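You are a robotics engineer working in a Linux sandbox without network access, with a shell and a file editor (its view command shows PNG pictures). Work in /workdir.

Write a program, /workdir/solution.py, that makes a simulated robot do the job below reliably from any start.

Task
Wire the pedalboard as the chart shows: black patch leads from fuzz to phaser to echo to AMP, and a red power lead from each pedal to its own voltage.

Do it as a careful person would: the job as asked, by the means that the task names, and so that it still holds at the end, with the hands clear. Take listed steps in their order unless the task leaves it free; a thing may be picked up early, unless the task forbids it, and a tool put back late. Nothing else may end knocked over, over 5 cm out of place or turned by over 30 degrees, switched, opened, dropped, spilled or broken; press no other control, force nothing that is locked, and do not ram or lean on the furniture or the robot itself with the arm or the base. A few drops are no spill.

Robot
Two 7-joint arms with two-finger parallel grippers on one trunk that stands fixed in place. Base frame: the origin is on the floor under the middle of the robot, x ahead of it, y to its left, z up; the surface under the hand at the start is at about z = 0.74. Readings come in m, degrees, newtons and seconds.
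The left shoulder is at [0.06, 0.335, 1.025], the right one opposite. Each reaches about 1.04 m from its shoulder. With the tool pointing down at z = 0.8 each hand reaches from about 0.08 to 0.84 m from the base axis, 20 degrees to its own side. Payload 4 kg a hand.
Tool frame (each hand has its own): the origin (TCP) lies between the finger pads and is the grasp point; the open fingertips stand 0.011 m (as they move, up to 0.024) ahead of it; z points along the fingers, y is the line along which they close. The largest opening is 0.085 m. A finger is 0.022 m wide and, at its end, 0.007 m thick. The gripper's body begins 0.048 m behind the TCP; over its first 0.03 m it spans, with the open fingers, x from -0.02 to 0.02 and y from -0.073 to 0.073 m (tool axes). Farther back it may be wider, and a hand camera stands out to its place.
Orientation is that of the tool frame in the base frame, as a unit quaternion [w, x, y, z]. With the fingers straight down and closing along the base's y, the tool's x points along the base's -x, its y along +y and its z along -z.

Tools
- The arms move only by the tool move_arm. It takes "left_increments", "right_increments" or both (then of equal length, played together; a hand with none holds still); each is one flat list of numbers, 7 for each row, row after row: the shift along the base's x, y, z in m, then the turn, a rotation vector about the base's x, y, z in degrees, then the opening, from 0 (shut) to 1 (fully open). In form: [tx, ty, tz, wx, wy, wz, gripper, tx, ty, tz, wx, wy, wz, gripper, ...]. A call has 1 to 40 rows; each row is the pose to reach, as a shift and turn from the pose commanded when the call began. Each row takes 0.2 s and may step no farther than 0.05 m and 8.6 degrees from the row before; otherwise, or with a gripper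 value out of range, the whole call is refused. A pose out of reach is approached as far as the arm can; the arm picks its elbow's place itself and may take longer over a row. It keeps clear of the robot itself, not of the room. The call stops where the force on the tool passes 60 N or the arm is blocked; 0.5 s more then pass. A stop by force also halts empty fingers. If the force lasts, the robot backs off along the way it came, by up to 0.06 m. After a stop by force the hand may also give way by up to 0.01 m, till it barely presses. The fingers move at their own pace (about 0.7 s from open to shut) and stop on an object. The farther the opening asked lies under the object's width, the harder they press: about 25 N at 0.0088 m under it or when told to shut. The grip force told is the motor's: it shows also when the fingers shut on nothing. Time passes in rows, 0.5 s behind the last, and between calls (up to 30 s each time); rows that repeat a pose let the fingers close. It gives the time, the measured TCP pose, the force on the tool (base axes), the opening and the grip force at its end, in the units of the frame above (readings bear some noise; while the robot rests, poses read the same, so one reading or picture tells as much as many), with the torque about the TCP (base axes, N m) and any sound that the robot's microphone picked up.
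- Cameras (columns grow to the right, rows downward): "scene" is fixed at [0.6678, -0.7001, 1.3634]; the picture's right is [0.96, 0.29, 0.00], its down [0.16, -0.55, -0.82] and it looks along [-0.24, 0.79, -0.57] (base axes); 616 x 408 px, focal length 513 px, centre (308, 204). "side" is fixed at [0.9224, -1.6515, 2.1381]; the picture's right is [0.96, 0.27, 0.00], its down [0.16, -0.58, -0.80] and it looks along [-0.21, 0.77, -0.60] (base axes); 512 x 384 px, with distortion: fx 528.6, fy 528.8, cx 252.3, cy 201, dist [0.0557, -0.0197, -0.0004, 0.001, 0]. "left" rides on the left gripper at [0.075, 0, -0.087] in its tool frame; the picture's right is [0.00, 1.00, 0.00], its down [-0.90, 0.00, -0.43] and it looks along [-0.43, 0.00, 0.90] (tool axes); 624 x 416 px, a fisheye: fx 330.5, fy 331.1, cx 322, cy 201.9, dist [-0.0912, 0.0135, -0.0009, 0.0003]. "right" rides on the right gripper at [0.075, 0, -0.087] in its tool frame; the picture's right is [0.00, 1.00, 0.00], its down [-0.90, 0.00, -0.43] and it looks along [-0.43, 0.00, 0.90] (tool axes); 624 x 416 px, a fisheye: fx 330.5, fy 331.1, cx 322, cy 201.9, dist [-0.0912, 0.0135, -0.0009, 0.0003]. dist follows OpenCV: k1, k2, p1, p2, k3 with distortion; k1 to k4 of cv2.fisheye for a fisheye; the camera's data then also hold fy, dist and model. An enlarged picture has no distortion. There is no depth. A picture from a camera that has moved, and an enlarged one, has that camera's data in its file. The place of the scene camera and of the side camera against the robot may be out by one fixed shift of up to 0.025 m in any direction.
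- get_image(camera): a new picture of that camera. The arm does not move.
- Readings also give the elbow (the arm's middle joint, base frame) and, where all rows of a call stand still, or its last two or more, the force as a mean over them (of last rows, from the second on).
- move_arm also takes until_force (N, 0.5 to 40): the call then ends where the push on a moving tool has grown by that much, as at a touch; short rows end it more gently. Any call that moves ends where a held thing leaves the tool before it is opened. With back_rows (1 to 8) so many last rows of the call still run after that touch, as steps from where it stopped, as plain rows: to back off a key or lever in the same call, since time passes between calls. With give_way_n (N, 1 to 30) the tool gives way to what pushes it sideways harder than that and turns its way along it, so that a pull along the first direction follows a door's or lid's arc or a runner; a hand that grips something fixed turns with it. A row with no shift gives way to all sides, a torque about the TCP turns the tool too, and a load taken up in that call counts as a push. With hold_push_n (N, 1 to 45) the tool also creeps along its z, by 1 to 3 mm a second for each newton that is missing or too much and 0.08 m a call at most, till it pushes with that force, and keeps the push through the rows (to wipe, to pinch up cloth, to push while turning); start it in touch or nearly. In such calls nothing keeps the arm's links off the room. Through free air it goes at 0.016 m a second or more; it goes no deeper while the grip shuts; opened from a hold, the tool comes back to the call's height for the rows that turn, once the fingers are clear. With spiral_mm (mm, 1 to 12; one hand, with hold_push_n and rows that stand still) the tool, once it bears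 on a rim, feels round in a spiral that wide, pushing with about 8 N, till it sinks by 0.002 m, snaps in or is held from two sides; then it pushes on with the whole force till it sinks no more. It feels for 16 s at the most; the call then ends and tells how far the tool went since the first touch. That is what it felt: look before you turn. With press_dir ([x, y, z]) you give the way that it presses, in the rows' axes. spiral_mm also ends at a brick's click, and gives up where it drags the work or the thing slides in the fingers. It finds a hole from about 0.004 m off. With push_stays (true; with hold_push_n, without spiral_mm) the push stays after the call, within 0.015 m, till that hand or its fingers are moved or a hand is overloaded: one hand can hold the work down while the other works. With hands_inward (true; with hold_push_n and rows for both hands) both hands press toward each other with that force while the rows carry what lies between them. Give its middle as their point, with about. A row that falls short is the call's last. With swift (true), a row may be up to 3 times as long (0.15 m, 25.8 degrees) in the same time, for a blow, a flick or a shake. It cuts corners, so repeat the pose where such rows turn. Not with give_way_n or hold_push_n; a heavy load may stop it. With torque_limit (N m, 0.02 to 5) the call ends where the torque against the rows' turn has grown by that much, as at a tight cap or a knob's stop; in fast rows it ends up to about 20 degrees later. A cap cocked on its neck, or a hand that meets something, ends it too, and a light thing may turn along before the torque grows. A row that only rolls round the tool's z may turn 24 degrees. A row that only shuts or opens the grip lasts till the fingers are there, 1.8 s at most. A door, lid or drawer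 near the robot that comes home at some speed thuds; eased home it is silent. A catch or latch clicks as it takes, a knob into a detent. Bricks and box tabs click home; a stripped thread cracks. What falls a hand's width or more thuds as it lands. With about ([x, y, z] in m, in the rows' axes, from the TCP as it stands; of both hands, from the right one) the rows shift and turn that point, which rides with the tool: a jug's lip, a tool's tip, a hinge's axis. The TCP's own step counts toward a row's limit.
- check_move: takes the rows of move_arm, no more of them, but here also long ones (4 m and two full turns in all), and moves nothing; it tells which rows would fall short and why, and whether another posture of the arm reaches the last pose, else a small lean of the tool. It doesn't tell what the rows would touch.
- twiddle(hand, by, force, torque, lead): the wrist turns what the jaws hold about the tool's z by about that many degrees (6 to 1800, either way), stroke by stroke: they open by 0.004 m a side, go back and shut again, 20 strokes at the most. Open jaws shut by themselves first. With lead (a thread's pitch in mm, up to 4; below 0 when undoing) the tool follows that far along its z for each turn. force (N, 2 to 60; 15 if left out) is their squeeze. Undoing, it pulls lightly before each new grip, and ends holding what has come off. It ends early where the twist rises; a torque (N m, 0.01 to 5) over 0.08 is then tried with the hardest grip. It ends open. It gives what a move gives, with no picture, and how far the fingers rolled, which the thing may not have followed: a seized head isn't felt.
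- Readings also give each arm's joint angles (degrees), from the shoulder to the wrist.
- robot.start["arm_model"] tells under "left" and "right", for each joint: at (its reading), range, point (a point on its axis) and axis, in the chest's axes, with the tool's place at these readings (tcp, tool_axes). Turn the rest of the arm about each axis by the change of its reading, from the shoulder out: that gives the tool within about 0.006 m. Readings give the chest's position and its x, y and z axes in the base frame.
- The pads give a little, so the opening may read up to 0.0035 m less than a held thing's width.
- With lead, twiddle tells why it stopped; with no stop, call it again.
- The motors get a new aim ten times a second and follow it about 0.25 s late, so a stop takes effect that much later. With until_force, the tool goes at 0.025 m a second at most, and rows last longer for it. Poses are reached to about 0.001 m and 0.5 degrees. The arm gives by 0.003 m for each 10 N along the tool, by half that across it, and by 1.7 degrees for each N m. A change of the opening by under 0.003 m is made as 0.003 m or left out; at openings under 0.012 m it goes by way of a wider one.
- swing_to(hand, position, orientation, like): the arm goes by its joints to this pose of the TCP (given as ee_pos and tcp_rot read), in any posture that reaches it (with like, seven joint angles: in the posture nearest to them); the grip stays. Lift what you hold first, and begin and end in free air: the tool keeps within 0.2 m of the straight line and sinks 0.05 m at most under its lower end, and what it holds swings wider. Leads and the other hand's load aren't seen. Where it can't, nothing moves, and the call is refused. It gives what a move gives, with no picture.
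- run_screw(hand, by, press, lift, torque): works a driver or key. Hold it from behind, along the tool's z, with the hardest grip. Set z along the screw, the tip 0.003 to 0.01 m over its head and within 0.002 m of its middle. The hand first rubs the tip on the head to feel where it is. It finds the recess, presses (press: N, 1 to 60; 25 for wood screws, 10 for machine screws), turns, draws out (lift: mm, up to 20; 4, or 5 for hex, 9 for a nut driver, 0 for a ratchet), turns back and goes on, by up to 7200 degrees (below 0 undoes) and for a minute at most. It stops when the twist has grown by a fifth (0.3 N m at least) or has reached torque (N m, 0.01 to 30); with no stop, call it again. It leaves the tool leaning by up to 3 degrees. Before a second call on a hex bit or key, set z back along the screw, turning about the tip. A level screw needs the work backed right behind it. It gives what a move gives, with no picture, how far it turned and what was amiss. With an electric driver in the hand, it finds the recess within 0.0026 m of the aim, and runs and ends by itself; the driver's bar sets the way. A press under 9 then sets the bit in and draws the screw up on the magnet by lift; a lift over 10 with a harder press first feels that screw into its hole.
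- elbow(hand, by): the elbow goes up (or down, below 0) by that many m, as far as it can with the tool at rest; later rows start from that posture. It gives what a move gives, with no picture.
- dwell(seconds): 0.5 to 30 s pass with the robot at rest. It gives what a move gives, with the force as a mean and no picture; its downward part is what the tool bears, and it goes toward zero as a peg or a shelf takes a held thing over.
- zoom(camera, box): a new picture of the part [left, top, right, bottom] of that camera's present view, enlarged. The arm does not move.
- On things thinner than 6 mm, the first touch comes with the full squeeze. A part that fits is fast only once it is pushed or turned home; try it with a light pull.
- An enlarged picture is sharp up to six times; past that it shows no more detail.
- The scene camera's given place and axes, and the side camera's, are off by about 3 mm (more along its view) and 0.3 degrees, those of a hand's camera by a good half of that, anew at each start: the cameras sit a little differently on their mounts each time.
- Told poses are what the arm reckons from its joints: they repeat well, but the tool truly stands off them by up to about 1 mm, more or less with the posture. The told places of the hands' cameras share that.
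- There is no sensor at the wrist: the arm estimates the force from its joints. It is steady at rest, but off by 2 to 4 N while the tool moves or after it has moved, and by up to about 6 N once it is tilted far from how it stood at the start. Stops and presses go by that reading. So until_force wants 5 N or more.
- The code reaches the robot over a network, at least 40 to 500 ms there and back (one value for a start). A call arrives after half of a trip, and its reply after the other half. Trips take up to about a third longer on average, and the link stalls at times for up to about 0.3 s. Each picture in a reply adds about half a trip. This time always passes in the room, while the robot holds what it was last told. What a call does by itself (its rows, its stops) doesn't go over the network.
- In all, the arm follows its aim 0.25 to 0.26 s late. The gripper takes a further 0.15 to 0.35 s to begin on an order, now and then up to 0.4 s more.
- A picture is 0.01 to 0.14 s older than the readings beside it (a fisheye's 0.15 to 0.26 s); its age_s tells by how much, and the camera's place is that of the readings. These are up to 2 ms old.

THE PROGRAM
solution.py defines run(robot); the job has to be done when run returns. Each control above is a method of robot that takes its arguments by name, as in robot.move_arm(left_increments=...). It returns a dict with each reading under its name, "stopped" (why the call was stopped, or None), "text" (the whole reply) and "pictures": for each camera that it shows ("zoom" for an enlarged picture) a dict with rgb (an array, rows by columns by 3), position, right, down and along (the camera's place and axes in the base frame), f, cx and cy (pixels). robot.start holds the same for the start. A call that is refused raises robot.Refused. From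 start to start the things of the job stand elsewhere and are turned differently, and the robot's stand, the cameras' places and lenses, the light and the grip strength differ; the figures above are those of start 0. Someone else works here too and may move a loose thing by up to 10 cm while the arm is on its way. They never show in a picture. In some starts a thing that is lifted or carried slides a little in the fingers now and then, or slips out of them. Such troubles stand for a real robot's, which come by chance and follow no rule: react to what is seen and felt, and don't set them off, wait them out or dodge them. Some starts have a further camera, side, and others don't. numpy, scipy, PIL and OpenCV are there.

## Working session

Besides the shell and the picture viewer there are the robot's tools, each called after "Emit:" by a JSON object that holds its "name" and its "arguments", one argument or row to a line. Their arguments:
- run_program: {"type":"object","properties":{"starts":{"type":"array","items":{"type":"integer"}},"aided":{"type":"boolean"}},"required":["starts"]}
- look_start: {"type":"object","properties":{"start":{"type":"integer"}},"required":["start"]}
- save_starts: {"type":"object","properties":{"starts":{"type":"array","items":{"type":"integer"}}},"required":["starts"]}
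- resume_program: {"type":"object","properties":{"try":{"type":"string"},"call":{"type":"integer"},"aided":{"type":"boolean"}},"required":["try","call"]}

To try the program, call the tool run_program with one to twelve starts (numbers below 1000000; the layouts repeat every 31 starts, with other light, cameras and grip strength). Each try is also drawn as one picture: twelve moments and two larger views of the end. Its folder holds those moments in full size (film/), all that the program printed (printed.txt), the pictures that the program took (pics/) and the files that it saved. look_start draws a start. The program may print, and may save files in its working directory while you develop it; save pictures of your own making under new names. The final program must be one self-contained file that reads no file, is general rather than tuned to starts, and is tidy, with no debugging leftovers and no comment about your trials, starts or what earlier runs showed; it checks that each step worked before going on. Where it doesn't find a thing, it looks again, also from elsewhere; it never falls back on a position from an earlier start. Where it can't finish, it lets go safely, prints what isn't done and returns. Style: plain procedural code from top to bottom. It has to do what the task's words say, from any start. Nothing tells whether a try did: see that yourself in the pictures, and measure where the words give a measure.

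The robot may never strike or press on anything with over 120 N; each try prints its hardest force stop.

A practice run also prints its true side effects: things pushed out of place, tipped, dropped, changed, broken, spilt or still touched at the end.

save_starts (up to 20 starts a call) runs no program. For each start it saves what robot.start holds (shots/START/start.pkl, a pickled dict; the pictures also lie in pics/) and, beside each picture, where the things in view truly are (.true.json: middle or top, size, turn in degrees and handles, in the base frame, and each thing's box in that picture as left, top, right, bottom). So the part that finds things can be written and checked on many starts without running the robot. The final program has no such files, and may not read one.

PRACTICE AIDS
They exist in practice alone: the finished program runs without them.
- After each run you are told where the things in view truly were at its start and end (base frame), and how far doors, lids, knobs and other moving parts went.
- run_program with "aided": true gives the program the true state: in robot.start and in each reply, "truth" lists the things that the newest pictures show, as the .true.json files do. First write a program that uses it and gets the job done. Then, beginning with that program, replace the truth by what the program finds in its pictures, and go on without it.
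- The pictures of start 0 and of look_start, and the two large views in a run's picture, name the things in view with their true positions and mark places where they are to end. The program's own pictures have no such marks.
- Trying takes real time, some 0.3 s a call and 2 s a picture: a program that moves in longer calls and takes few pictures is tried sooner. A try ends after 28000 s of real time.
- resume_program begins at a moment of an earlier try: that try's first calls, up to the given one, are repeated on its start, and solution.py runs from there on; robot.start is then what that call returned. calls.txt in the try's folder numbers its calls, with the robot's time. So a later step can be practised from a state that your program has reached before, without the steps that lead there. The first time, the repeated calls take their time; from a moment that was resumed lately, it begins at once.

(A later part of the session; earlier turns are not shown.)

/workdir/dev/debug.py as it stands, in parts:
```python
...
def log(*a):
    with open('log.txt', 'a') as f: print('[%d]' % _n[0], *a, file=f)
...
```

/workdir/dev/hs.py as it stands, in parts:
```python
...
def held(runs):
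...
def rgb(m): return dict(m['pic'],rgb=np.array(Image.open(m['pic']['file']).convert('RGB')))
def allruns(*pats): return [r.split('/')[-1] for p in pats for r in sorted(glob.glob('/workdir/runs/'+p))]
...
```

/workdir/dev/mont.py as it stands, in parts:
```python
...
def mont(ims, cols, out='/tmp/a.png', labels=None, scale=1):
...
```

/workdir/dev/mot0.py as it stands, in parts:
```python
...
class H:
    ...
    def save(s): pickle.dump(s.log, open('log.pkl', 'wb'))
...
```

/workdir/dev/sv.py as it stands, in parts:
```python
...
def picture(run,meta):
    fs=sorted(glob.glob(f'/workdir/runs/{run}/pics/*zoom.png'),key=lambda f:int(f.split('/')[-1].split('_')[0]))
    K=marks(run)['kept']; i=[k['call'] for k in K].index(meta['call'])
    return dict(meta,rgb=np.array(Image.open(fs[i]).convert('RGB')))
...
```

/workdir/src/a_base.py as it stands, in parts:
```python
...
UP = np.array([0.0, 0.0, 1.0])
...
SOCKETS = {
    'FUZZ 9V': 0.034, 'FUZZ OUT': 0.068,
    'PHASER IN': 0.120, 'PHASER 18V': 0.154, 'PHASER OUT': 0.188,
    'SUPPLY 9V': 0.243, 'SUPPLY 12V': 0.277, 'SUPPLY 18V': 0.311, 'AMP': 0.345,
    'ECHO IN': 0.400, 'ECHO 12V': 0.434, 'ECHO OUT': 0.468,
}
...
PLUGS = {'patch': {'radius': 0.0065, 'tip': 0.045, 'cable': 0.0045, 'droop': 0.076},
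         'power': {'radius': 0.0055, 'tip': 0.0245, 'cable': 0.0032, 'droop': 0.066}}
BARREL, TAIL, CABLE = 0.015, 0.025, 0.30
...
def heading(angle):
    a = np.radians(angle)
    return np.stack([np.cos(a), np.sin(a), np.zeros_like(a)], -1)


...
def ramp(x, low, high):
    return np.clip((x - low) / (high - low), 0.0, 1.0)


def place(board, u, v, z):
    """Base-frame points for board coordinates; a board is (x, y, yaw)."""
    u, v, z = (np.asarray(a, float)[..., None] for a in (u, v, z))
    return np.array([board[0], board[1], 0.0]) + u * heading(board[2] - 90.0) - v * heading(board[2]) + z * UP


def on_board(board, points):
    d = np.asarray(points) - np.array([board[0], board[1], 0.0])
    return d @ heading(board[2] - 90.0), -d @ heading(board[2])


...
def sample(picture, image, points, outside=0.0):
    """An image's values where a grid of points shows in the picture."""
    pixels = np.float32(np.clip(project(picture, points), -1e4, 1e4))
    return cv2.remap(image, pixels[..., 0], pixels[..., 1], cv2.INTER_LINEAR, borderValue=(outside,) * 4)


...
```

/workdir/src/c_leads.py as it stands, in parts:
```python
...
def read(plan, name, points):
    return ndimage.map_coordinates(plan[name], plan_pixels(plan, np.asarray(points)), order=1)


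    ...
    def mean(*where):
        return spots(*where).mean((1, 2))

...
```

View /tmp/patch.png

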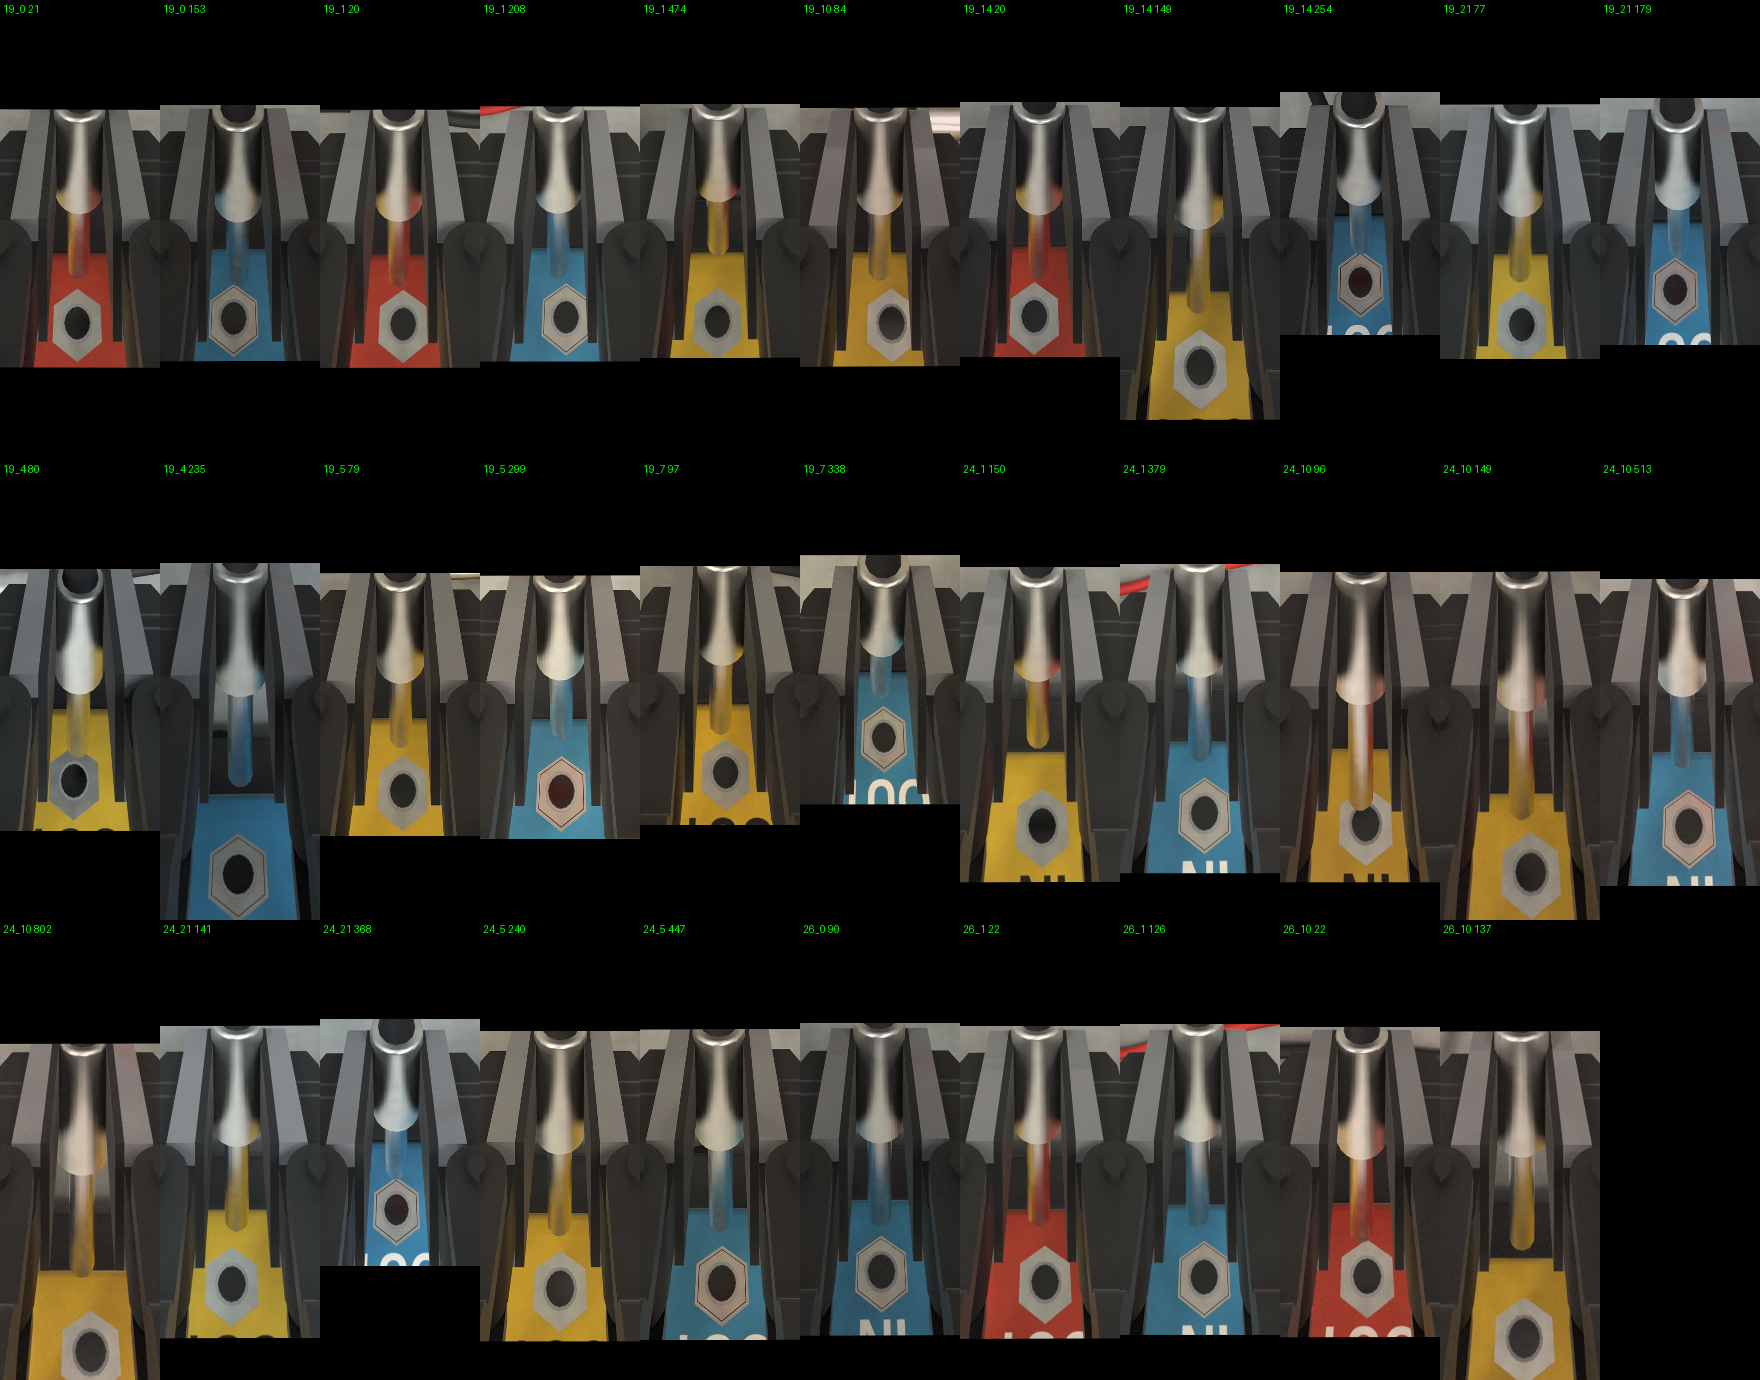

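View /tmp/power.png

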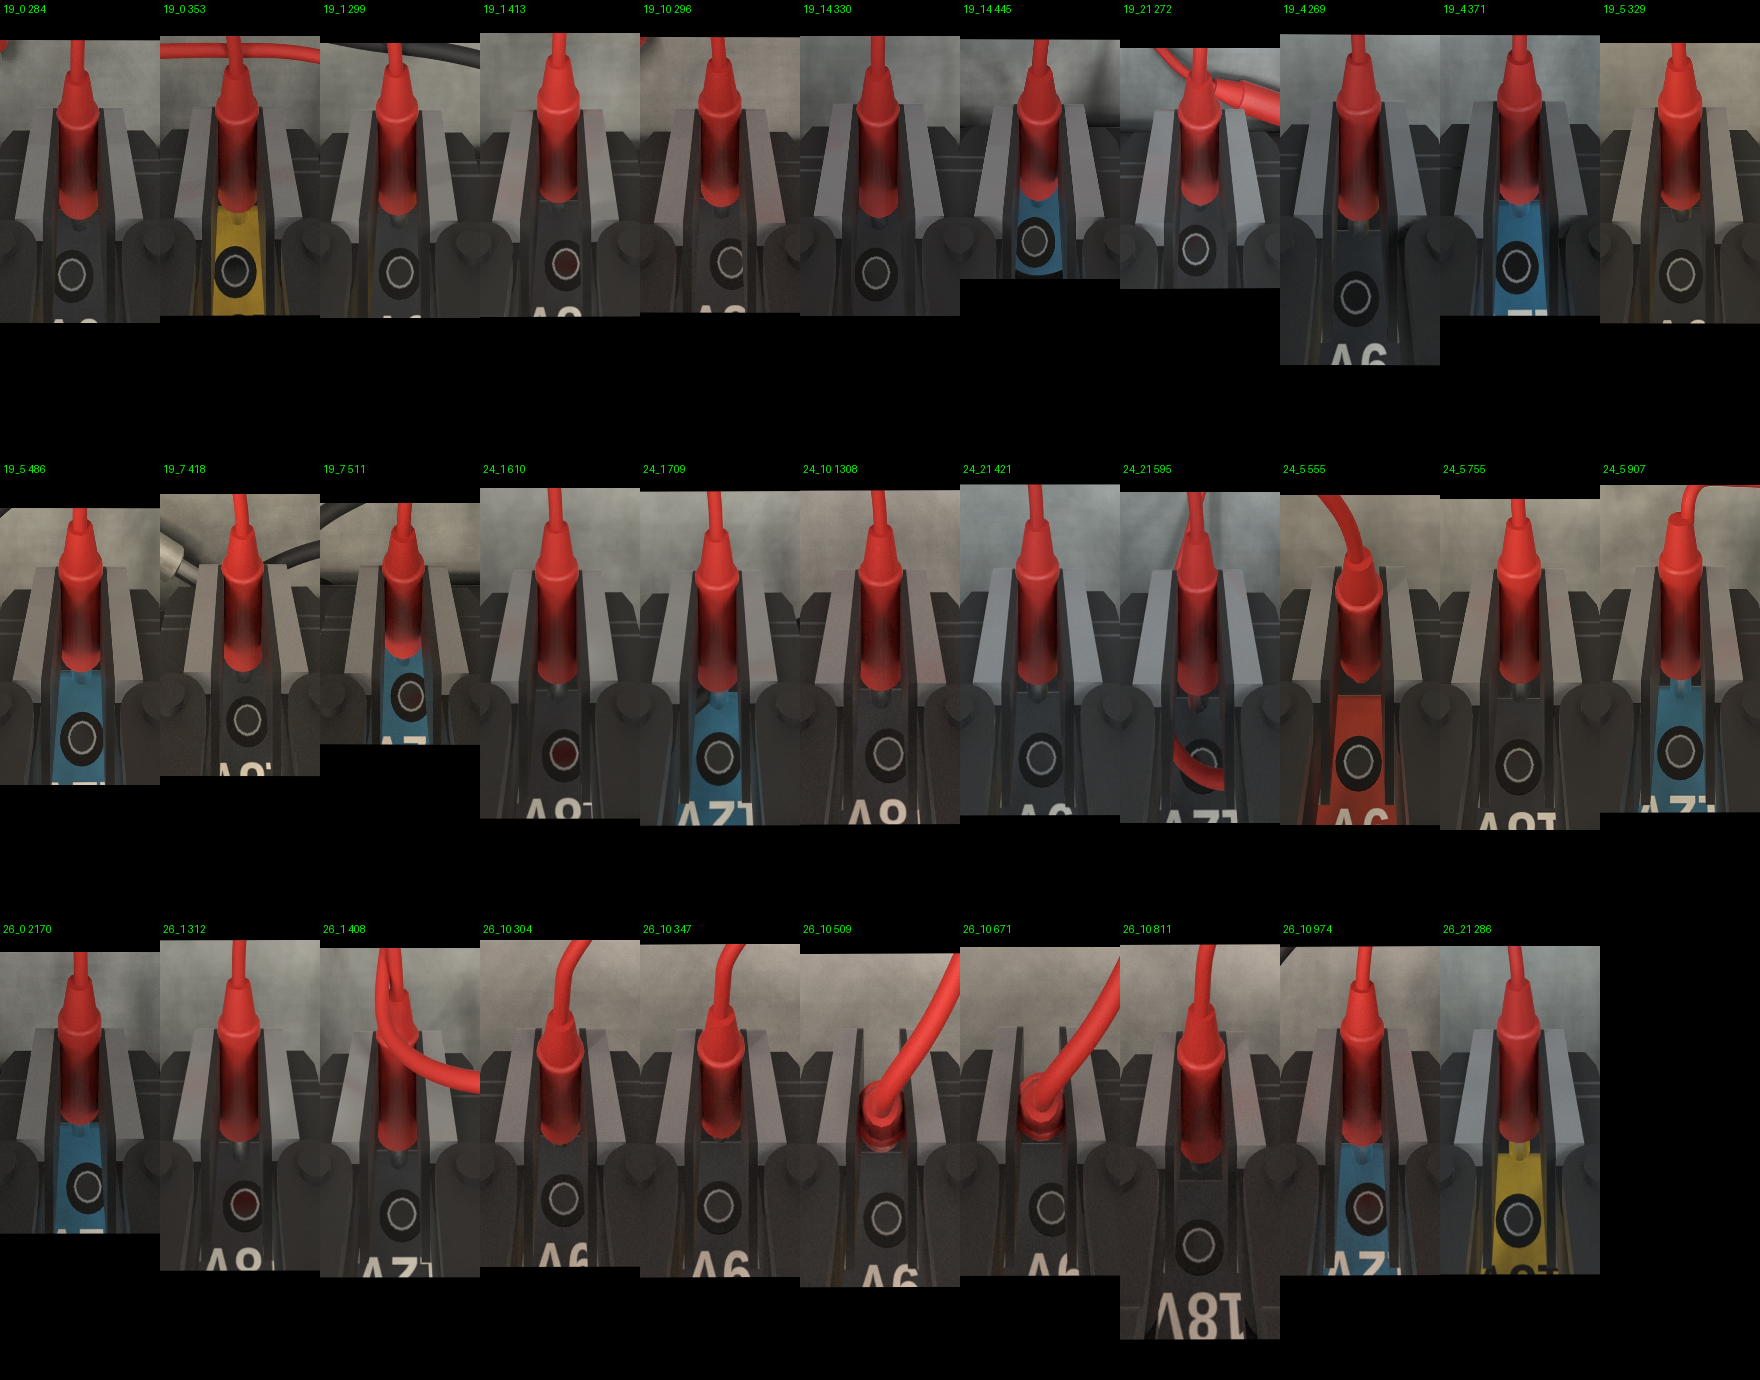

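```bash
cd /workdir/dev; cat > hs2.py <<'EOF'
from hs import *
S=lib(); D=held(allruns('019*','024*','026*'))
np.set_printoptions(suppress=True,precision=1)
for kind in S.PLUGS:
  out=[]
  for m in D:
    if m['kind']!=kind: continue
    p=m['pic']; pos,ax=p['tool']
    T=[t for t in p['truth'] if t['name']==kind+' plug' and np.linalg.norm(np.array(t['centre'])-pos)<0.035]
    if not T: continue
    t=min(T,key=lambda t:np.linalg.norm(np.array(t['centre'])-pos-ax[:,2]*0.018))
    u,v=S.on_board(m['board'],t['centre'])
    out.append(f"{m['run'][1:3]}_{m['run'][9:]}:{m['call']} v{v*1000:.0f} z{(t['centre'][2]-S.JACK_Z)*1000:.0f} t{t.get('tilt')}")
  print(kind,len(out),t); print(' | '.join(out))
EOF
python3 hs2.py
```

```text
patch 102 {'name': 'patch plug', 'centre': [0.766, -0.067, 0.786], 'size': [0.013, 0.013, 0.07], 'yaw': -45.0, 'tilt': 90, 'foot_top_z': [0.777, 0.795]}
19_0:21 v54 z0 t90 | 19_0:50 v50 z0 t90 | 19_0:109 v53 z-1 t90 | 19_0:153 v50 z0 t90 | 19_0:195 v55 z0 t89 | 19_0:253 v53 z1 t91 | 19_1:20 v52 z0 t90 | 19_1:50 v55 z-1 t90 | 19_1:177 v52 z0 t90 | 19_1:208 v54 z0 t90 | 19_1:238 v50 z0 t90 | 19_1:269 v52 z0 t90 | 19_1:474 v56 z0 t85 | 19_10:20 v51 z0 t94 | 19_10:52 v50 z0 t89 | 19_10:84 v55 z0 t90 | 19_10:139 v51 z0 t90 | 19_10:170 v51 z0 t90 | 19_14:20 v51 z0 t90 | 19_14:51 v52 z-1 t90 | 19_14:105 v65 z-1 t91 | 19_14:149 v52 z0 t91 | 19_14:178 v52 z0 t91 | 19_14:207 v52 z0 t90 | 19_14:254 v51 z0 t90 | 19_21:20 v53 z0 t91 | 19_21:48 v53 z0 t90 | 19_21:77 v53 z0 t90 | 19_21:106 v51 z0 t90 | 19_21:136 v50 z1 t91 | 19_21:179 v53 z-1 t90 | 19_4:20 v49 z1 t90 | 19_4:48 v46 z0 t91 | 19_4:80 v47 z0 t90 | 19_4:133 v53 z0 t87 | 19_4:184 v50 z0 t90 | 19_4:235 v51 z1 t83 | 19_5:20 v54 z-1 t90 | 19_5:49 v52 z0 t90 | 19_5:79 v53 z-1 t90 | 19_5:140 v52 z-1 t90 | 19_5:231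 v52 z-1 t90 | 19_5:299 v55 z-1 t87 | 19_7:20 v54 z0 t90 | 19_7:51 v54 z0 t90 | 19_7:97 v54 z0 t92 | 19_7:147 v52 z-2 t82 | 19_7:286 v54 z0 t90 | 19_7:338 v55 z0 t86 | 24_1:34 v54 z0 t84 | 24_1:92 v54 z0 t89 | 24_1:150 v55 z0 t83 | 24_1:275 v55 z1 t91 | 24_1:335 v53 z-1 t90 | 24_1:379 v55 z1 t91 | 24_1:443 v53 z0 t90 | 24_1:518 v50 z1 t91 | 24_10:96 v53 z3 t98 | 24_10:108 v52 z4 t98 | 24_10:120 v53 z3 t98 | 24_10:149 v51 z1 t90 | 24_10:210 v53 z0 t88 | 24_10:328 v53 z1 t90 | 24_10:513 v55 z1 t85 | 24_10:655 v57 z0 t83 | 24_10:668 v56 z0 t83 | 24_10:802 v53 z0 t88 | 24_21:20 v53 z0 t90 | 24_21:75 v52 z0 t90 | 24_21:141 v53 z0 t91 | 24_21:196 v53 z1 t90 | 24_21:268 v50 z1 t90 | 24_21:368 v54 z0 t90 | 24_5:139 v52 z0 t90 | 24_5:179 v53 z0 t90 | 24_5:240 v52 z-1 t90 | 24_5:283 v52 z0 t90 | 24_5:384 v51 z0 t90 | 24_5:447 v52 z-1 t89 | 26_0:22 v53 z1 t90 | 26_0:55 v54 z-1 t90 | 26_0:90 v55 z1 t90 | 26_0:814 v52 z0 t91 | 26_0:850 v52 z0 t90 | 26_1:22 v54 z0 t90 | 26_1:56 v54 z1 t91 | 26_1:92 v53 z1 t90 | 26_1:126 v54 z1 t91 | 26_1:163 v51 z1 t94 | 26_1:196 v55 z0 t90 | 26_10:22 v49 z1 t90 | 26_10:55 v52 z-1 t89 | 26_10:103 v52 z1 t90 | 26_10:137 v55 z1 t84 | 26_10:188 v55 z1 t92 | 26_10:230 v53 z1 t90 | 26_21:22 v54 z0 t90 | 26_21:55 v51 z0 t90 | 26_21:89 v53 z0 t90 | 26_21:122 v53 z1 t90 | 26_21:172 v54 z0 t90 | 26_21:205 v49 z0 t90
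power 62 {'name': 'power plug', 'centre': [0.748, -0.038, 0.786], 'size': [0.011, 0.011, 0.05], 'yaw': -46.0, 'tilt': 90, 'foot_top_z': [0.779, 0.793]}
19_0:284 v41 z-1 t90 | 19_0:306 v40 z0 t90 | 19_0:329 v42 z0 t90 | 19_0:353 v43 z0 t90 | 19_1:299 v43 z0 t92 | 19_1:322 v41 z1 t90 | 19_1:360 v43 z0 t91 | 19_1:413 v44 z0 t89 | 19_10:242 v40 z0 t90 | 19_10:273 v42 z0 t90 | 19_10:296 v43 z0 t89 | 19_14:285 v41 z0 t90 | 19_14:307 v39 z0 t90 | 19_14:330 v39 z-1 t90 | 19_14:357 v45 z-1 t90 | 19_21:211 v41 z0 t90 | 19_21:236 v43 z-1 t90 | 19_21:357 v41 z0 t90 | 19_21:397 v40 z1 t87 | 19_4:269 v42 z0 t90 | 19_4:294 v40 z0 t90 | 19_4:371 v42 z0 t90 | 19_4:410 v42 z2 t81 | 19_5:329 v44 z-1 t90 | 19_5:355 v43 z-1 t89 | 19_5:486 v45 z-1 t90 | 19_7:371 v42 z0 t90 | 19_7:395 v44 z0 t90 | 19_7:418 v40 z0 t90 | 19_7:440 v43 z0 t90 | 24_1:610 v42 z1 t90 | 24_1:634 v42 z0 t90 | 24_1:660 v41 z0 t91 | 24_1:709 v41 z1 t89 | 24_10:1251 v42 z0 t89 | 24_10:1285 v38 z0 t90 | 24_10:1415 v39 z0 t90 | 24_21:421 v41 z0 t90 | 24_21:503 v43 z-1 t90 | 24_21:595 v40 z0 t89 | 24_21:620 v43 z0 t90 | 24_5:530 v44 z-1 t90 | 24_5:678 v42 z0 t90 | 24_5:755 v45 z-1 t90 | 24_5:781 v44 z-1 t90 | 26_0:1801 v40 z1 t91 | 26_0:2145 v41 z1 t89 | 26_0:2170 v45 z1 t89 | 26_1:312 v41 z1 t92 | 26_1:349 v40 z0 t92 | 26_1:375 v42 z2 t93 | 26_1:408 v40 z0 t90 | 26_10:774 v39 z0 t90 | 26_10:797 v42 z4 t72 | 26_10:811 v41 z4 t74 | 26_10:825 v41 z5 t74 | 26_10:951 v42 z0 t90 | 26_10:974 v40 z0 t90 | 26_21:286 v41 z0 t90 | 26_21:342 v41 z0 t90 | 26_21:368 v40 z0 t90 | 26_21:390 v42 z0 t90
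```

```bash
cd /workdir/dev; cat > hs3.py <<'EOF'
from hs import *
S=lib(); D=held(allruns('019*','024*','026*'))
# unrolled barrel surface under the true pose
for kind in S.PLUGS:
  ims=[];lab=[]
  for m in [m for m in D if m['kind']==kind][::3]:
    p=m['pic']; pos,ax=p['tool']
    T=[t for t in p['truth'] if t['name']==kind+' plug' and np.linalg.norm(np.array(t['centre'])-pos)<0.035]
    if not T: continue
    t=min(T,key=lambda t:np.linalg.norm(np.array(t['centre'])-pos-ax[:,2]*0.018)); p=rgb(m)
    h=S.heading(m['board'][2]); up=np.cross(h,ax[:,1]); up*=np.sign(up[2]); f=np.radians(90-t['tilt']); a=h*np.cos(f)-up*np.sin(f); n=up*np.cos(f)+h*np.sin(f)
    c=np.array(t['centre'])-(0.010 if kind=='patch' else 0)*a; c-=ax[:,1]*((c-pos)@ax[:,1]); r=S.PLUGS[kind]['radius']
    tt,an=np.mgrid[-0.03:0.03:0.0002,-1.4:1.4:0.04]
    im=S.sample(p,p['rgb'],c+tt[...,None]*a+r*(np.cos(an)[...,None]*n+np.sin(an)[...,None]*ax[:,1])); im[[75,225],:6]=(0,255,0)
    ims.append(im); lab.append(str(t['tilt']))
  mont(ims[:24],24,labels=lab); os.system(f'cp /tmp/a.png /tmp/{kind}.png')
a,b=[np.array(Image.open(f'/tmp/{k}.png')) for k in S.PLUGS]; w=min(a.shape[1],b.shape[1]); Image.fromarray(np.vstack([a[:,:w],b[:,:w]])).save('/tmp/a.png')
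EOF
python3 hs3.py
```

```text
(no output)
```

View /tmp/a.png

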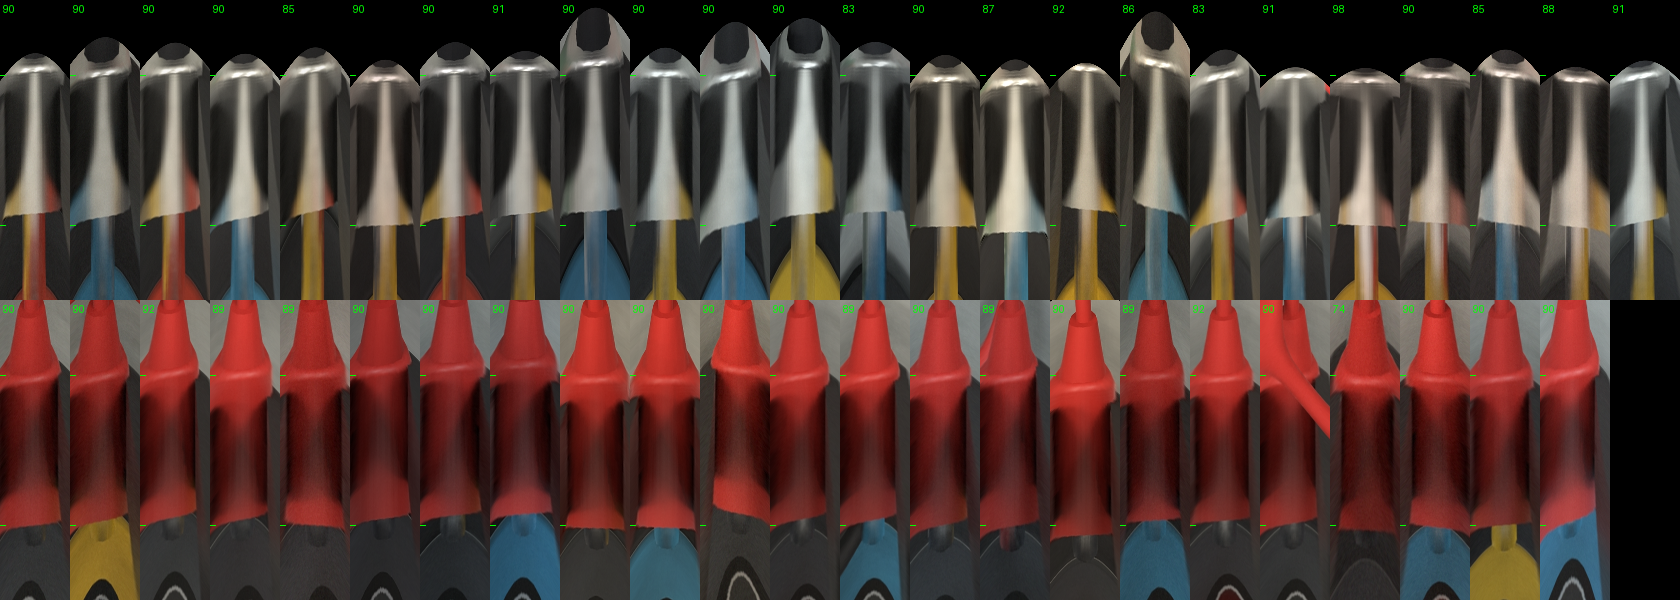

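```bash
cd /workdir/dev; cat > hs4.py <<'EOF'
from hs import *
S=lib(); D=held(allruns('019*','024*','026*')); UP=S.UP; BARREL=S.BARREL; ramp=S.ramp
def held_pose(picture, kind, centre, ahead, aside):
    shape, up = S.PLUGS[kind], np.cross(ahead, aside)
    slide, dip, side = (g.ravel() for g in np.mgrid[-0.014:0.0141:0.0005, -16:41:2.0, -0.0012:0.0013:0.0008])
    sin, cos = np.sin(np.radians(dip)), np.cos(np.radians(dip))
    lift = np.maximum(BARREL * abs(sin) + shape['radius'] * cos, shape['tip'] * sin + 0.003 * cos) - shape['radius']
    centres = centre + np.outer(slide, ahead) + np.outer(lift, up) + np.outer(side, aside)
    axis, top = np.outer(cos, ahead) - np.outer(sin, up), np.outer(sin, ahead) + np.outer(cos, up)
    arc = np.linspace(-0.9, 0.9, 12)[:, None]
    rim = centres[:, None] + shape['radius'] * (np.cos(arc) * top[:, None] + np.sin(arc) * aside)
    colours = np.log(cv2.GaussianBlur(np.float32(picture['rgb']), (0, 0), 1.2) + 20)
    def tone(along, channel):
        return S.sample(picture, colours, rim + along * axis[:, None], np.nan)[..., channel]
    front = tone(F[kind] - 0.0005, 0) - tone(F[kind] + 0.0005, 0)
    ring = tone(R[kind], 1) - (tone(R[kind] - 0.0012, 1) + tone(R[kind] + 0.0012, 1)) / 2
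    front, ring = (np.nan_to_num(ramp(x, 0.0, cap)).mean(1) for x, cap in ((front, 0.5), (ring, 0.3)))
    score = np.sqrt(front * ring)
    best = (score * (1 - 0.004 * abs(dip) - 10 * abs(slide))).argmax()
    return slide[best], dip[best], score[best], front[best], ring[best]
F={'patch':0.0138,'power':0.0140}; R={'patch':-0.0153,'power':-0.0148}
for kind in S.PLUGS:
  out=[]; E=[]
  for m in D:
    if m['kind']!=kind: continue
    p=m['pic']; pos,ax=p['tool']
    T=[t for t in p['truth'] if t['name']==kind+' plug' and np.linalg.norm(np.array(t['centre'])-pos)<0.035]
    h=S.heading(m['board'][2]); aside=ax[:,1]*np.sign(np.cross(h,ax[:,1])[2])
    c=S.place(m['board'],S.SOCKETS[m['socket']],S.PLUGS[kind]['tip']+0.017,S.JACK_Z); c-=aside*((c-pos)@aside)
    s,d,sc,fr,ri=held_pose(rgb(m),kind,c,h,aside); name=f"{m['run'][1:3]}_{m['run'][9:]}:{m['call']}"
    if T:
        t=min(T,key=lambda t:np.linalg.norm(np.array(t['centre'])-pos-ax[:,2]*0.018)); ts=(np.array(t['centre'])-c)@h-(0.01 if kind=='patch' else 0); td=90-t['tilt']
        E.append((s*1000-ts*1000,d-td,sc))
        if abs(d-td)>4 or abs(s-ts)>0.003 or abs(td)>5 or sc<0.45: out.append(f'{name} s{s*1000:.0f}/{ts*1000:.0f} d{d:.0f}/{td} {sc:.2f}({fr:.2f},{ri:.2f})')
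    elif abs(d)>4 or sc<0.45: out.append(f'{name} s{s*1000:.0f} d{d:.0f} {sc:.2f}({fr:.2f},{ri:.2f})')
  E=np.array(E); print(kind,np.median(E,0),np.percentile(E,[5,25,75,95],axis=0).round(1).T); print('\n'.join(out))
EOF
time python3 hs4.py
```

```text
patch [0.26356052 0.         0.7730915 ] [[-2.4 -1.   1.1  1.9]
 [-2.  -1.   0.   2. ]
 [ 0.6  0.7  0.8  0.9]]
19_14:105 s7/-13 d8/-1 0.43(0.34,0.56)
19_4:235 s1/1 d4/7 0.58(0.40,0.86)
19_7:147 s-8/-0 d10/8 0.81(0.75,0.87)
24_1:34 s4/-2 d-14/6 0.46(0.23,0.91)
24_1:150 s-5/-3 d8/7 0.61(0.51,0.72)
24_10:96 s0/-1 d-8/-8 0.74(0.68,0.81)
24_10:108 s1/-0 d-8/-8 0.78(0.65,0.93)
24_10:120 s0/-1 d-8/-8 0.57(0.66,0.50)
24_10:655 s-4/-5 d6/7 0.62(0.57,0.67)
24_10:668 s-3/-4 d6/7 0.75(0.68,0.83)
26_10:137 s2/-3 d-16/6 0.48(0.31,0.75)
26_10:230 s1/-1 d0/0 0.39(0.31,0.49)
power [ 0.11762538 -1.          0.79802522] [[ -2.   -0.5   0.6   1.6]
 [-16.   -2.    0.    0. ]
 [  0.5   0.6   0.8   0.9]]
19_0:306 s1/1 d-16/0 0.54(0.33,0.89)
19_0:353 s1/-1 d-16/0 0.50(0.32,0.79)
19_1:322 s1/1 d0/0 0.44(0.27,0.72)
19_1:360 s-1/-1 d-16/-1 0.47(0.35,0.64)
19_14:307 s1/2 d-14/0 0.58(0.38,0.88)
19_4:410 s-3/-1 d8/9 0.82(0.81,0.83)
19_4:488 s-1 d6 0.64(0.45,0.92)
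19_7:440 s-1/-1 d-16/0 0.52(0.39,0.69)
24_10:1285 s6/4 d-16/0 0.57(0.44,0.74)
24_5:555 s8 d-14 0.67(0.47,0.97)
24_5:568 s-1 d16 0.69(0.60,0.79)
26_1:349 s1/1 d0/-2 0.42(0.23,0.77)
26_10:290 s1 d16 0.75(0.81,0.69)
26_10:304 s4 d14 0.76(0.70,0.82)
26_10:318 s0 d16 0.80(0.75,0.85)
26_10:333 s1 d16 0.85(0.94,0.77)
26_10:347 s0 d16 0.70(0.63,0.78)
26_10:401 s-1 d2 0.41(0.83,0.20)
26_10:455 s-1 d-2 0.41(0.89,0.19)
26_10:509 s1 d6 0.36(0.79,0.16)
26_10:563 s-2 d-8 0.33(0.60,0.18)
26_10:618 s-1 d12 0.43(0.87,0.22)
26_10:671 s-1 d12 0.38(0.79,0.19)
26_10:774 s2/2 d-12/0 0.59(0.37,0.93)
26_10:797 s1/-0 d16/18 0.89(0.94,0.85)
26_10:811 s2/0 d14/16 0.83(0.84,0.83)
26_10:825 s2/1 d14/16 0.90(0.95,0.85)
real	0m8.250s
user	0m7.375s
sys	0m0.695s
```

```bash
cd /workdir/dev; python3 - <<'EOF'
s=open('hs4.py').read()
s=s.replace("""    def tone(along, channel):
        return S.sample(picture, colours, rim + along * axis[:, None], np.nan)[..., channel]
    front = tone(F[kind] - 0.0005, 0) - tone(F[kind] + 0.0005, 0)
    ring = tone(R[kind], 1) - (tone(R[kind] - 0.0012, 1) + tone(R[kind] + 0.0012, 1)) / 2
""","""    def tone(along):
        return S.sample(picture, colours, rim + along * axis[:, None], np.nan)
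    inner, outer = tone(F[kind] - 0.0005), tone(F[kind] + 0.0005)
    front = (inner - outer) @ [1, -1, 0] if kind == 'power' else np.maximum((inner - outer).max(2), inner.min(2) - outer.min(2))
    ring = (tone(R[kind]) - (tone(R[kind] - 0.0012) + tone(R[kind] + 0.0012)) / 2)[..., 1]
""").replace("'power':0.0140","'power':0.0143")
open('hs4.py','w').write(s)
EOF
python3 hs4.py; grep -h -B3 "SEATED.*V " ../runs/0{19,24,26}*/log.txt | grep -c . ; python3 - <<'EOF'
import glob,re
for f in sorted(glob.glob('/workdir/runs/0[12][469]*/log.txt')):
    boot=False
    for l in open(f):
        if ' try ' in l: boot=False
        if 'BOOT' in l: boot=True
        if boot and re.search(r'(SEATED|STUCK) .*V ',l): print(f.split('/')[-2],l.strip())
EOF
```

```text
patch [0.21926621 0.         0.80642921] [[-2.4 -1.   1.   1.8]
 [-2.  -0.8  0.   2. ]
 [ 0.6  0.7  0.9  0.9]]
19_14:105 s7/-13 d8/-1 0.44(0.34,0.56)
19_4:235 s1/1 d4/7 0.58(0.40,0.86)
19_7:147 s-8/-0 d10/8 0.84(0.80,0.87)
24_1:34 s-5/-2 d6/6 0.57(0.49,0.66)
24_1:150 s-5/-3 d8/7 0.72(0.64,0.80)
24_10:96 s0/-1 d-8/-8 0.79(0.77,0.81)
24_10:108 s1/-0 d-8/-8 0.84(0.76,0.93)
24_10:120 s0/-1 d-8/-8 0.62(0.78,0.50)
24_10:655 s-4/-5 d6/7 0.65(0.64,0.67)
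24_10:668 s-3/-4 d6/7 0.79(0.75,0.83)
26_10:137 s2/-3 d-16/6 0.51(0.35,0.75)
26_10:230 s1/-1 d0/0 0.39(0.31,0.49)
power [-0.02718667  0.          0.83143258] [[ -2.1  -0.8   0.6   1.3]
 [-13.8  -1.    0.    1.9]
 [  0.5   0.8   0.9   0.9]]
19_0:306 s2/1 d-16/0 0.59(0.45,0.76)
19_10:273 s1/-0 d-16/0 0.49(0.30,0.80)
19_14:307 s1/2 d-14/0 0.63(0.45,0.88)
19_4:294 s1/1 d-16/0 0.55(0.41,0.74)
19_4:410 s-3/-1 d8/9 0.86(0.90,0.83)
19_4:488 s-1 d6 0.87(0.83,0.92)
19_7:371 s-3/-0 d2/0 0.85(0.99,0.74)
24_10:1285 s5/4 d-10/0 0.56(0.39,0.80)
24_10:1356 s0 d6 0.78(0.93,0.65)
24_5:555 s-3 d16 0.63(0.52,0.76)
24_5:568 s-3 d18 0.69(0.56,0.86)
26_10:290 s0 d16 0.79(0.73,0.85)
26_10:304 s4 d14 0.68(0.56,0.82)
26_10:318 s0 d16 0.82(0.79,0.85)
26_10:333 s1 d16 0.84(0.88,0.81)
26_10:347 s-1 d16 0.67(0.82,0.55)
26_10:401 s-1 d4 0.40(0.83,0.19)
26_10:455 s-5 d6 0.45(0.73,0.28)
26_10:509 s-3 d-4 0.36(0.69,0.19)
26_10:563 s-1 d-14 0.39(0.81,0.19)
26_10:618 s-3 d-4 0.39(0.83,0.18)
26_10:671 s-1 d12 0.39(0.80,0.19)
26_10:797 s1/-0 d16/18 0.87(0.90,0.85)
26_10:811 s2/0 d14/16 0.74(0.66,0.83)
26_10:825 s2/1 d14/16 0.90(0.95,0.85)
26_21:262 s1 d0 0.43(0.19,0.95)
404
024_start10 [1380] SEATED PHASER 18V 3067.7
024_start5 [606] STUCK FUZZ 9V 1215.1
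026_start10 [386] STUCK SUPPLY 9V 780.3
026_start10 [440] STUCK SUPPLY 9V 859.3
026_start10 [494] STUCK SUPPLY 9V 939.7
026_start10 [548] STUCK SUPPLY 9V 1019.8
026_start10 [603] STUCK SUPPLY 9V 1101.3
026_start10 [656] STUCK SUPPLY 9V 1179.2
026_start10 [701] STUCK SUPPLY 9V 1240.7
026_start10 [865] STUCK SUPPLY 18V 1505.5
```

```bash
cd /workdir/dev; awk -F'[][]' '($2>=247 && $2<=277)||($2>=390 && $2<=399)' ../runs/026_start1/log.txt | cut -c1-260;  awk -F'[][]' '($2>=301 && $2<=332)' ../runs/026_start21/log.txt | cut -c1-260; grep check_move ../runs/026_start1/log.txt ../runs/026_start10/log.txt | cut -c1-250 | head -4; python3 sv.py raw 026_start1 47 117 187 247 327 390 026_start21 301 381
```

```text
[247] survey [ 0.4103  0.198  50.1586] 0.73 569.4
[247] leads [(8.3, ['FUZZ 9V', (250, 61, -72, 0.76)]), (-19.9, [(238, 211, 77, 0.98), (245, 177, 77, 0.99)]), (-21.0, [(315, 209, 70, 1.0), (303, 244, 72, 1.0)])] 41.6
[247] try right SUPPLY 9V [250  61] (8, 0) 0 gap 0.022 retreat 0.0 0.1 False
[250] close look [  6.3 -16.3   0. ] -25.6 0.0 0.76
[252] FAILED SUPPLY 9V 580.4
[255] survey [ 0.4111  0.1991 50.0312] 0.4 583.2
[255] leads [(8.4, ['FUZZ 9V', (251, 63, -67, 0.72)]), (-20.0, [(304, 244, 71, 0.99), (316, 210, 71, 0.98)]), (-18.6, [(237, 211, 77, 1.0), (244, 177, 77, 1.0)])] 41.4
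[255] try right SUPPLY 9V [251  63] (8, 0) 0 gap 0.022 retreat 0.0 2.6 False
[258] close look [  4.2 -13.7   0. ] -3.2 0.16 0.72
[260] FAILED SUPPLY 9V 593.5
[263] survey [ 0.4098  0.1995 50.1611] 0.52 596.1
[263] leads [(41.9, ['FUZZ 9V', (250, 62, -73, 0.54)]), (-21.0, [(306, 244, 70, 0.92), (317, 210, 71, 0.99)]), (-0.5, [(247, 177, 78, 0.7), (239, 211, 78, 0.7)])] 8.0
[263] SHIFT right [238  65] [-23.   0.   9.] 0.012 to [195 130] -73 5.6
[266] close look [  6.1 -16.3   0. ] -25.6 0.0 0.54
[268] down [-0.9 -0.3  0.3] [1.2, 1.6, 1.2] None
[269] gap 0.0108 31.8 [0.2, 1.6, 0.8]
[277] survey [ 0.4106  0.198  50.0553] 0.71 627.5
[277] leads [(-5.7, ['FUZZ 9V', (197, 132, -68, 0.99)]), (-21.0, [(303, 243, 70, 1.0), (315, 209, 71, 1.0)]), (-19.9, [(238, 211, 77, 0.99), (245, 177, 77, 0.99)])] 52.8
[277] try right SUPPLY 9V [197 132] (8, 0) 0 gap 0.022 retreat 0.0 0.1 False
[390] survey [ 0.4098  0.1988 50.1889] 0.7 881.1
[390] leads [(8.8, ['FUZZ 9V', 'SUPPLY 9V']), (6.3, ['SUPPLY 18V', 'PHASER 18V']), (0.5, ['ECHO 12V', (215, 119, 76, 0.95)])] 50.0
[390] SHIFT right [263 129] [124.   0.   0.] 0.05 to [290 184] 48 3.9
[394] down [0.1 0.7 3.4] [2.1, -1.2, 7.0] None
[399] survey [ 0.4102  0.1991 50.1736] 0.41 898.3
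[399] leads [(7.2, ['FUZZ 9V', 'SUPPLY 9V']), (6.7, ['SUPPLY 18V', 'PHASER 18V']), (2.3, ['ECHO 12V', (213, 118, 77, 0.88)])] 50.0
[399] try right SUPPLY 12V [213 118] (8, 0) 0 gap 0.0185 retreat 0.0 1.5 False
[301] survey [ 0.4696  0.2977 45.108 ] 0.77 751.1
[301] leads [(6.1, ['SUPPLY 9V', 'FUZZ 9V']), (12.7, ['PHASER 18V', (329, 115, -105, 0.6)]), (-19.8, [(318, 274, 86, 1.0), (320, 239, 86, 0.99)])] 33.4
[301] SHIFT right [266 120] [-9.  0.  0.] 0.07 to [261 172] -49 4.4
[305] down [0.7 0.1 4.9] [-0.6, -0.1, 7.4] None
[310] survey [ 0.4697  0.2986 45.0988] 0.37 769.8
[310] leads [(3.9, ['SUPPLY 9V', 'FUZZ 9V']), (14.2, ['PHASER 18V', (325, 106, -71, 0.55)]), (-18.7, [(321, 239, 86, 0.98), (320, 275, 88, 0.98)])] 31.7
[310] SHIFT right [275 131] [-3.  0.  0.] 0.060000000000000005 to [270 172] -39 6.2
[314] down [0.3 0.6 4.2] [-1.0, -0.9, 6.1] None
[319] survey [ 0.4699  0.2977 45.0425] 0.69 788.5
[319] leads [(11.0, ['SUPPLY 9V', 'FUZZ 9V']), (21.1, ['PHASER 18V', (315, 110, -82, 0.47)]), (-20.1, [(321, 239, 86, 0.98), (318, 274, 86, 0.98)])] 24.9
[319] SHIFT right [256 133] [-6.  0.  0.] 0.07 to [257 168] -45 7.1
[323] down [-0.1 -0.3  1. ] [-0.1, 0.1, 3.2] None
[324] gap 0.0011 39.8 [1.3, 0.7, 2.7]
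[332] survey [ 0.4699  0.298  45.028 ] 0.78 818.4
[332] leads [(5.4, ['SUPPLY 9V', 'FUZZ 9V']), (-3.4, ['PHASER 18V', (254, 208, -111, 0.95)]), (-20.1, [(321, 239, 86, 0.99), (318, 274, 86, 0.99)])] 53.3
[332] try right SUPPLY 18V [254 208] (15, 0) 0 gap 0.022 retreat 0.0 0.8 False
../runs/026_start1/log.txt:[151] check_move right hand would fall short: row 22 (row 22: joint 1 at its end (1 is at the shoulder); short by 0.018 m and 0.0 degrees; another posture of the arm reaches the last pose)
../runs/026_start10/log.txt:[169] check_move right hand would fall short: row 5, 6 (row 5: joint 1, 7 at its end (1 is at the shoulder); short by 0.016 m and 0.0 degrees; another posture of the arm reaches the last pose)
../runs/026_start10/log.txt:[170] check_move right hand would fall short: row 5, 6 (row 5: joint 1, 7 at its end (1 is at the shoulder); short by 0.018 m and 0.0 degrees; another posture of the arm reaches the last pose)
../runs/026_start10/log.txt:[171] check_move right hand would fall short: row 5, 6 (row 5: joint 1, 7 at its end (1 is at the shoulder); short by 0.016 m and 0.0 degrees; another posture of the arm reaches the last pose)
```

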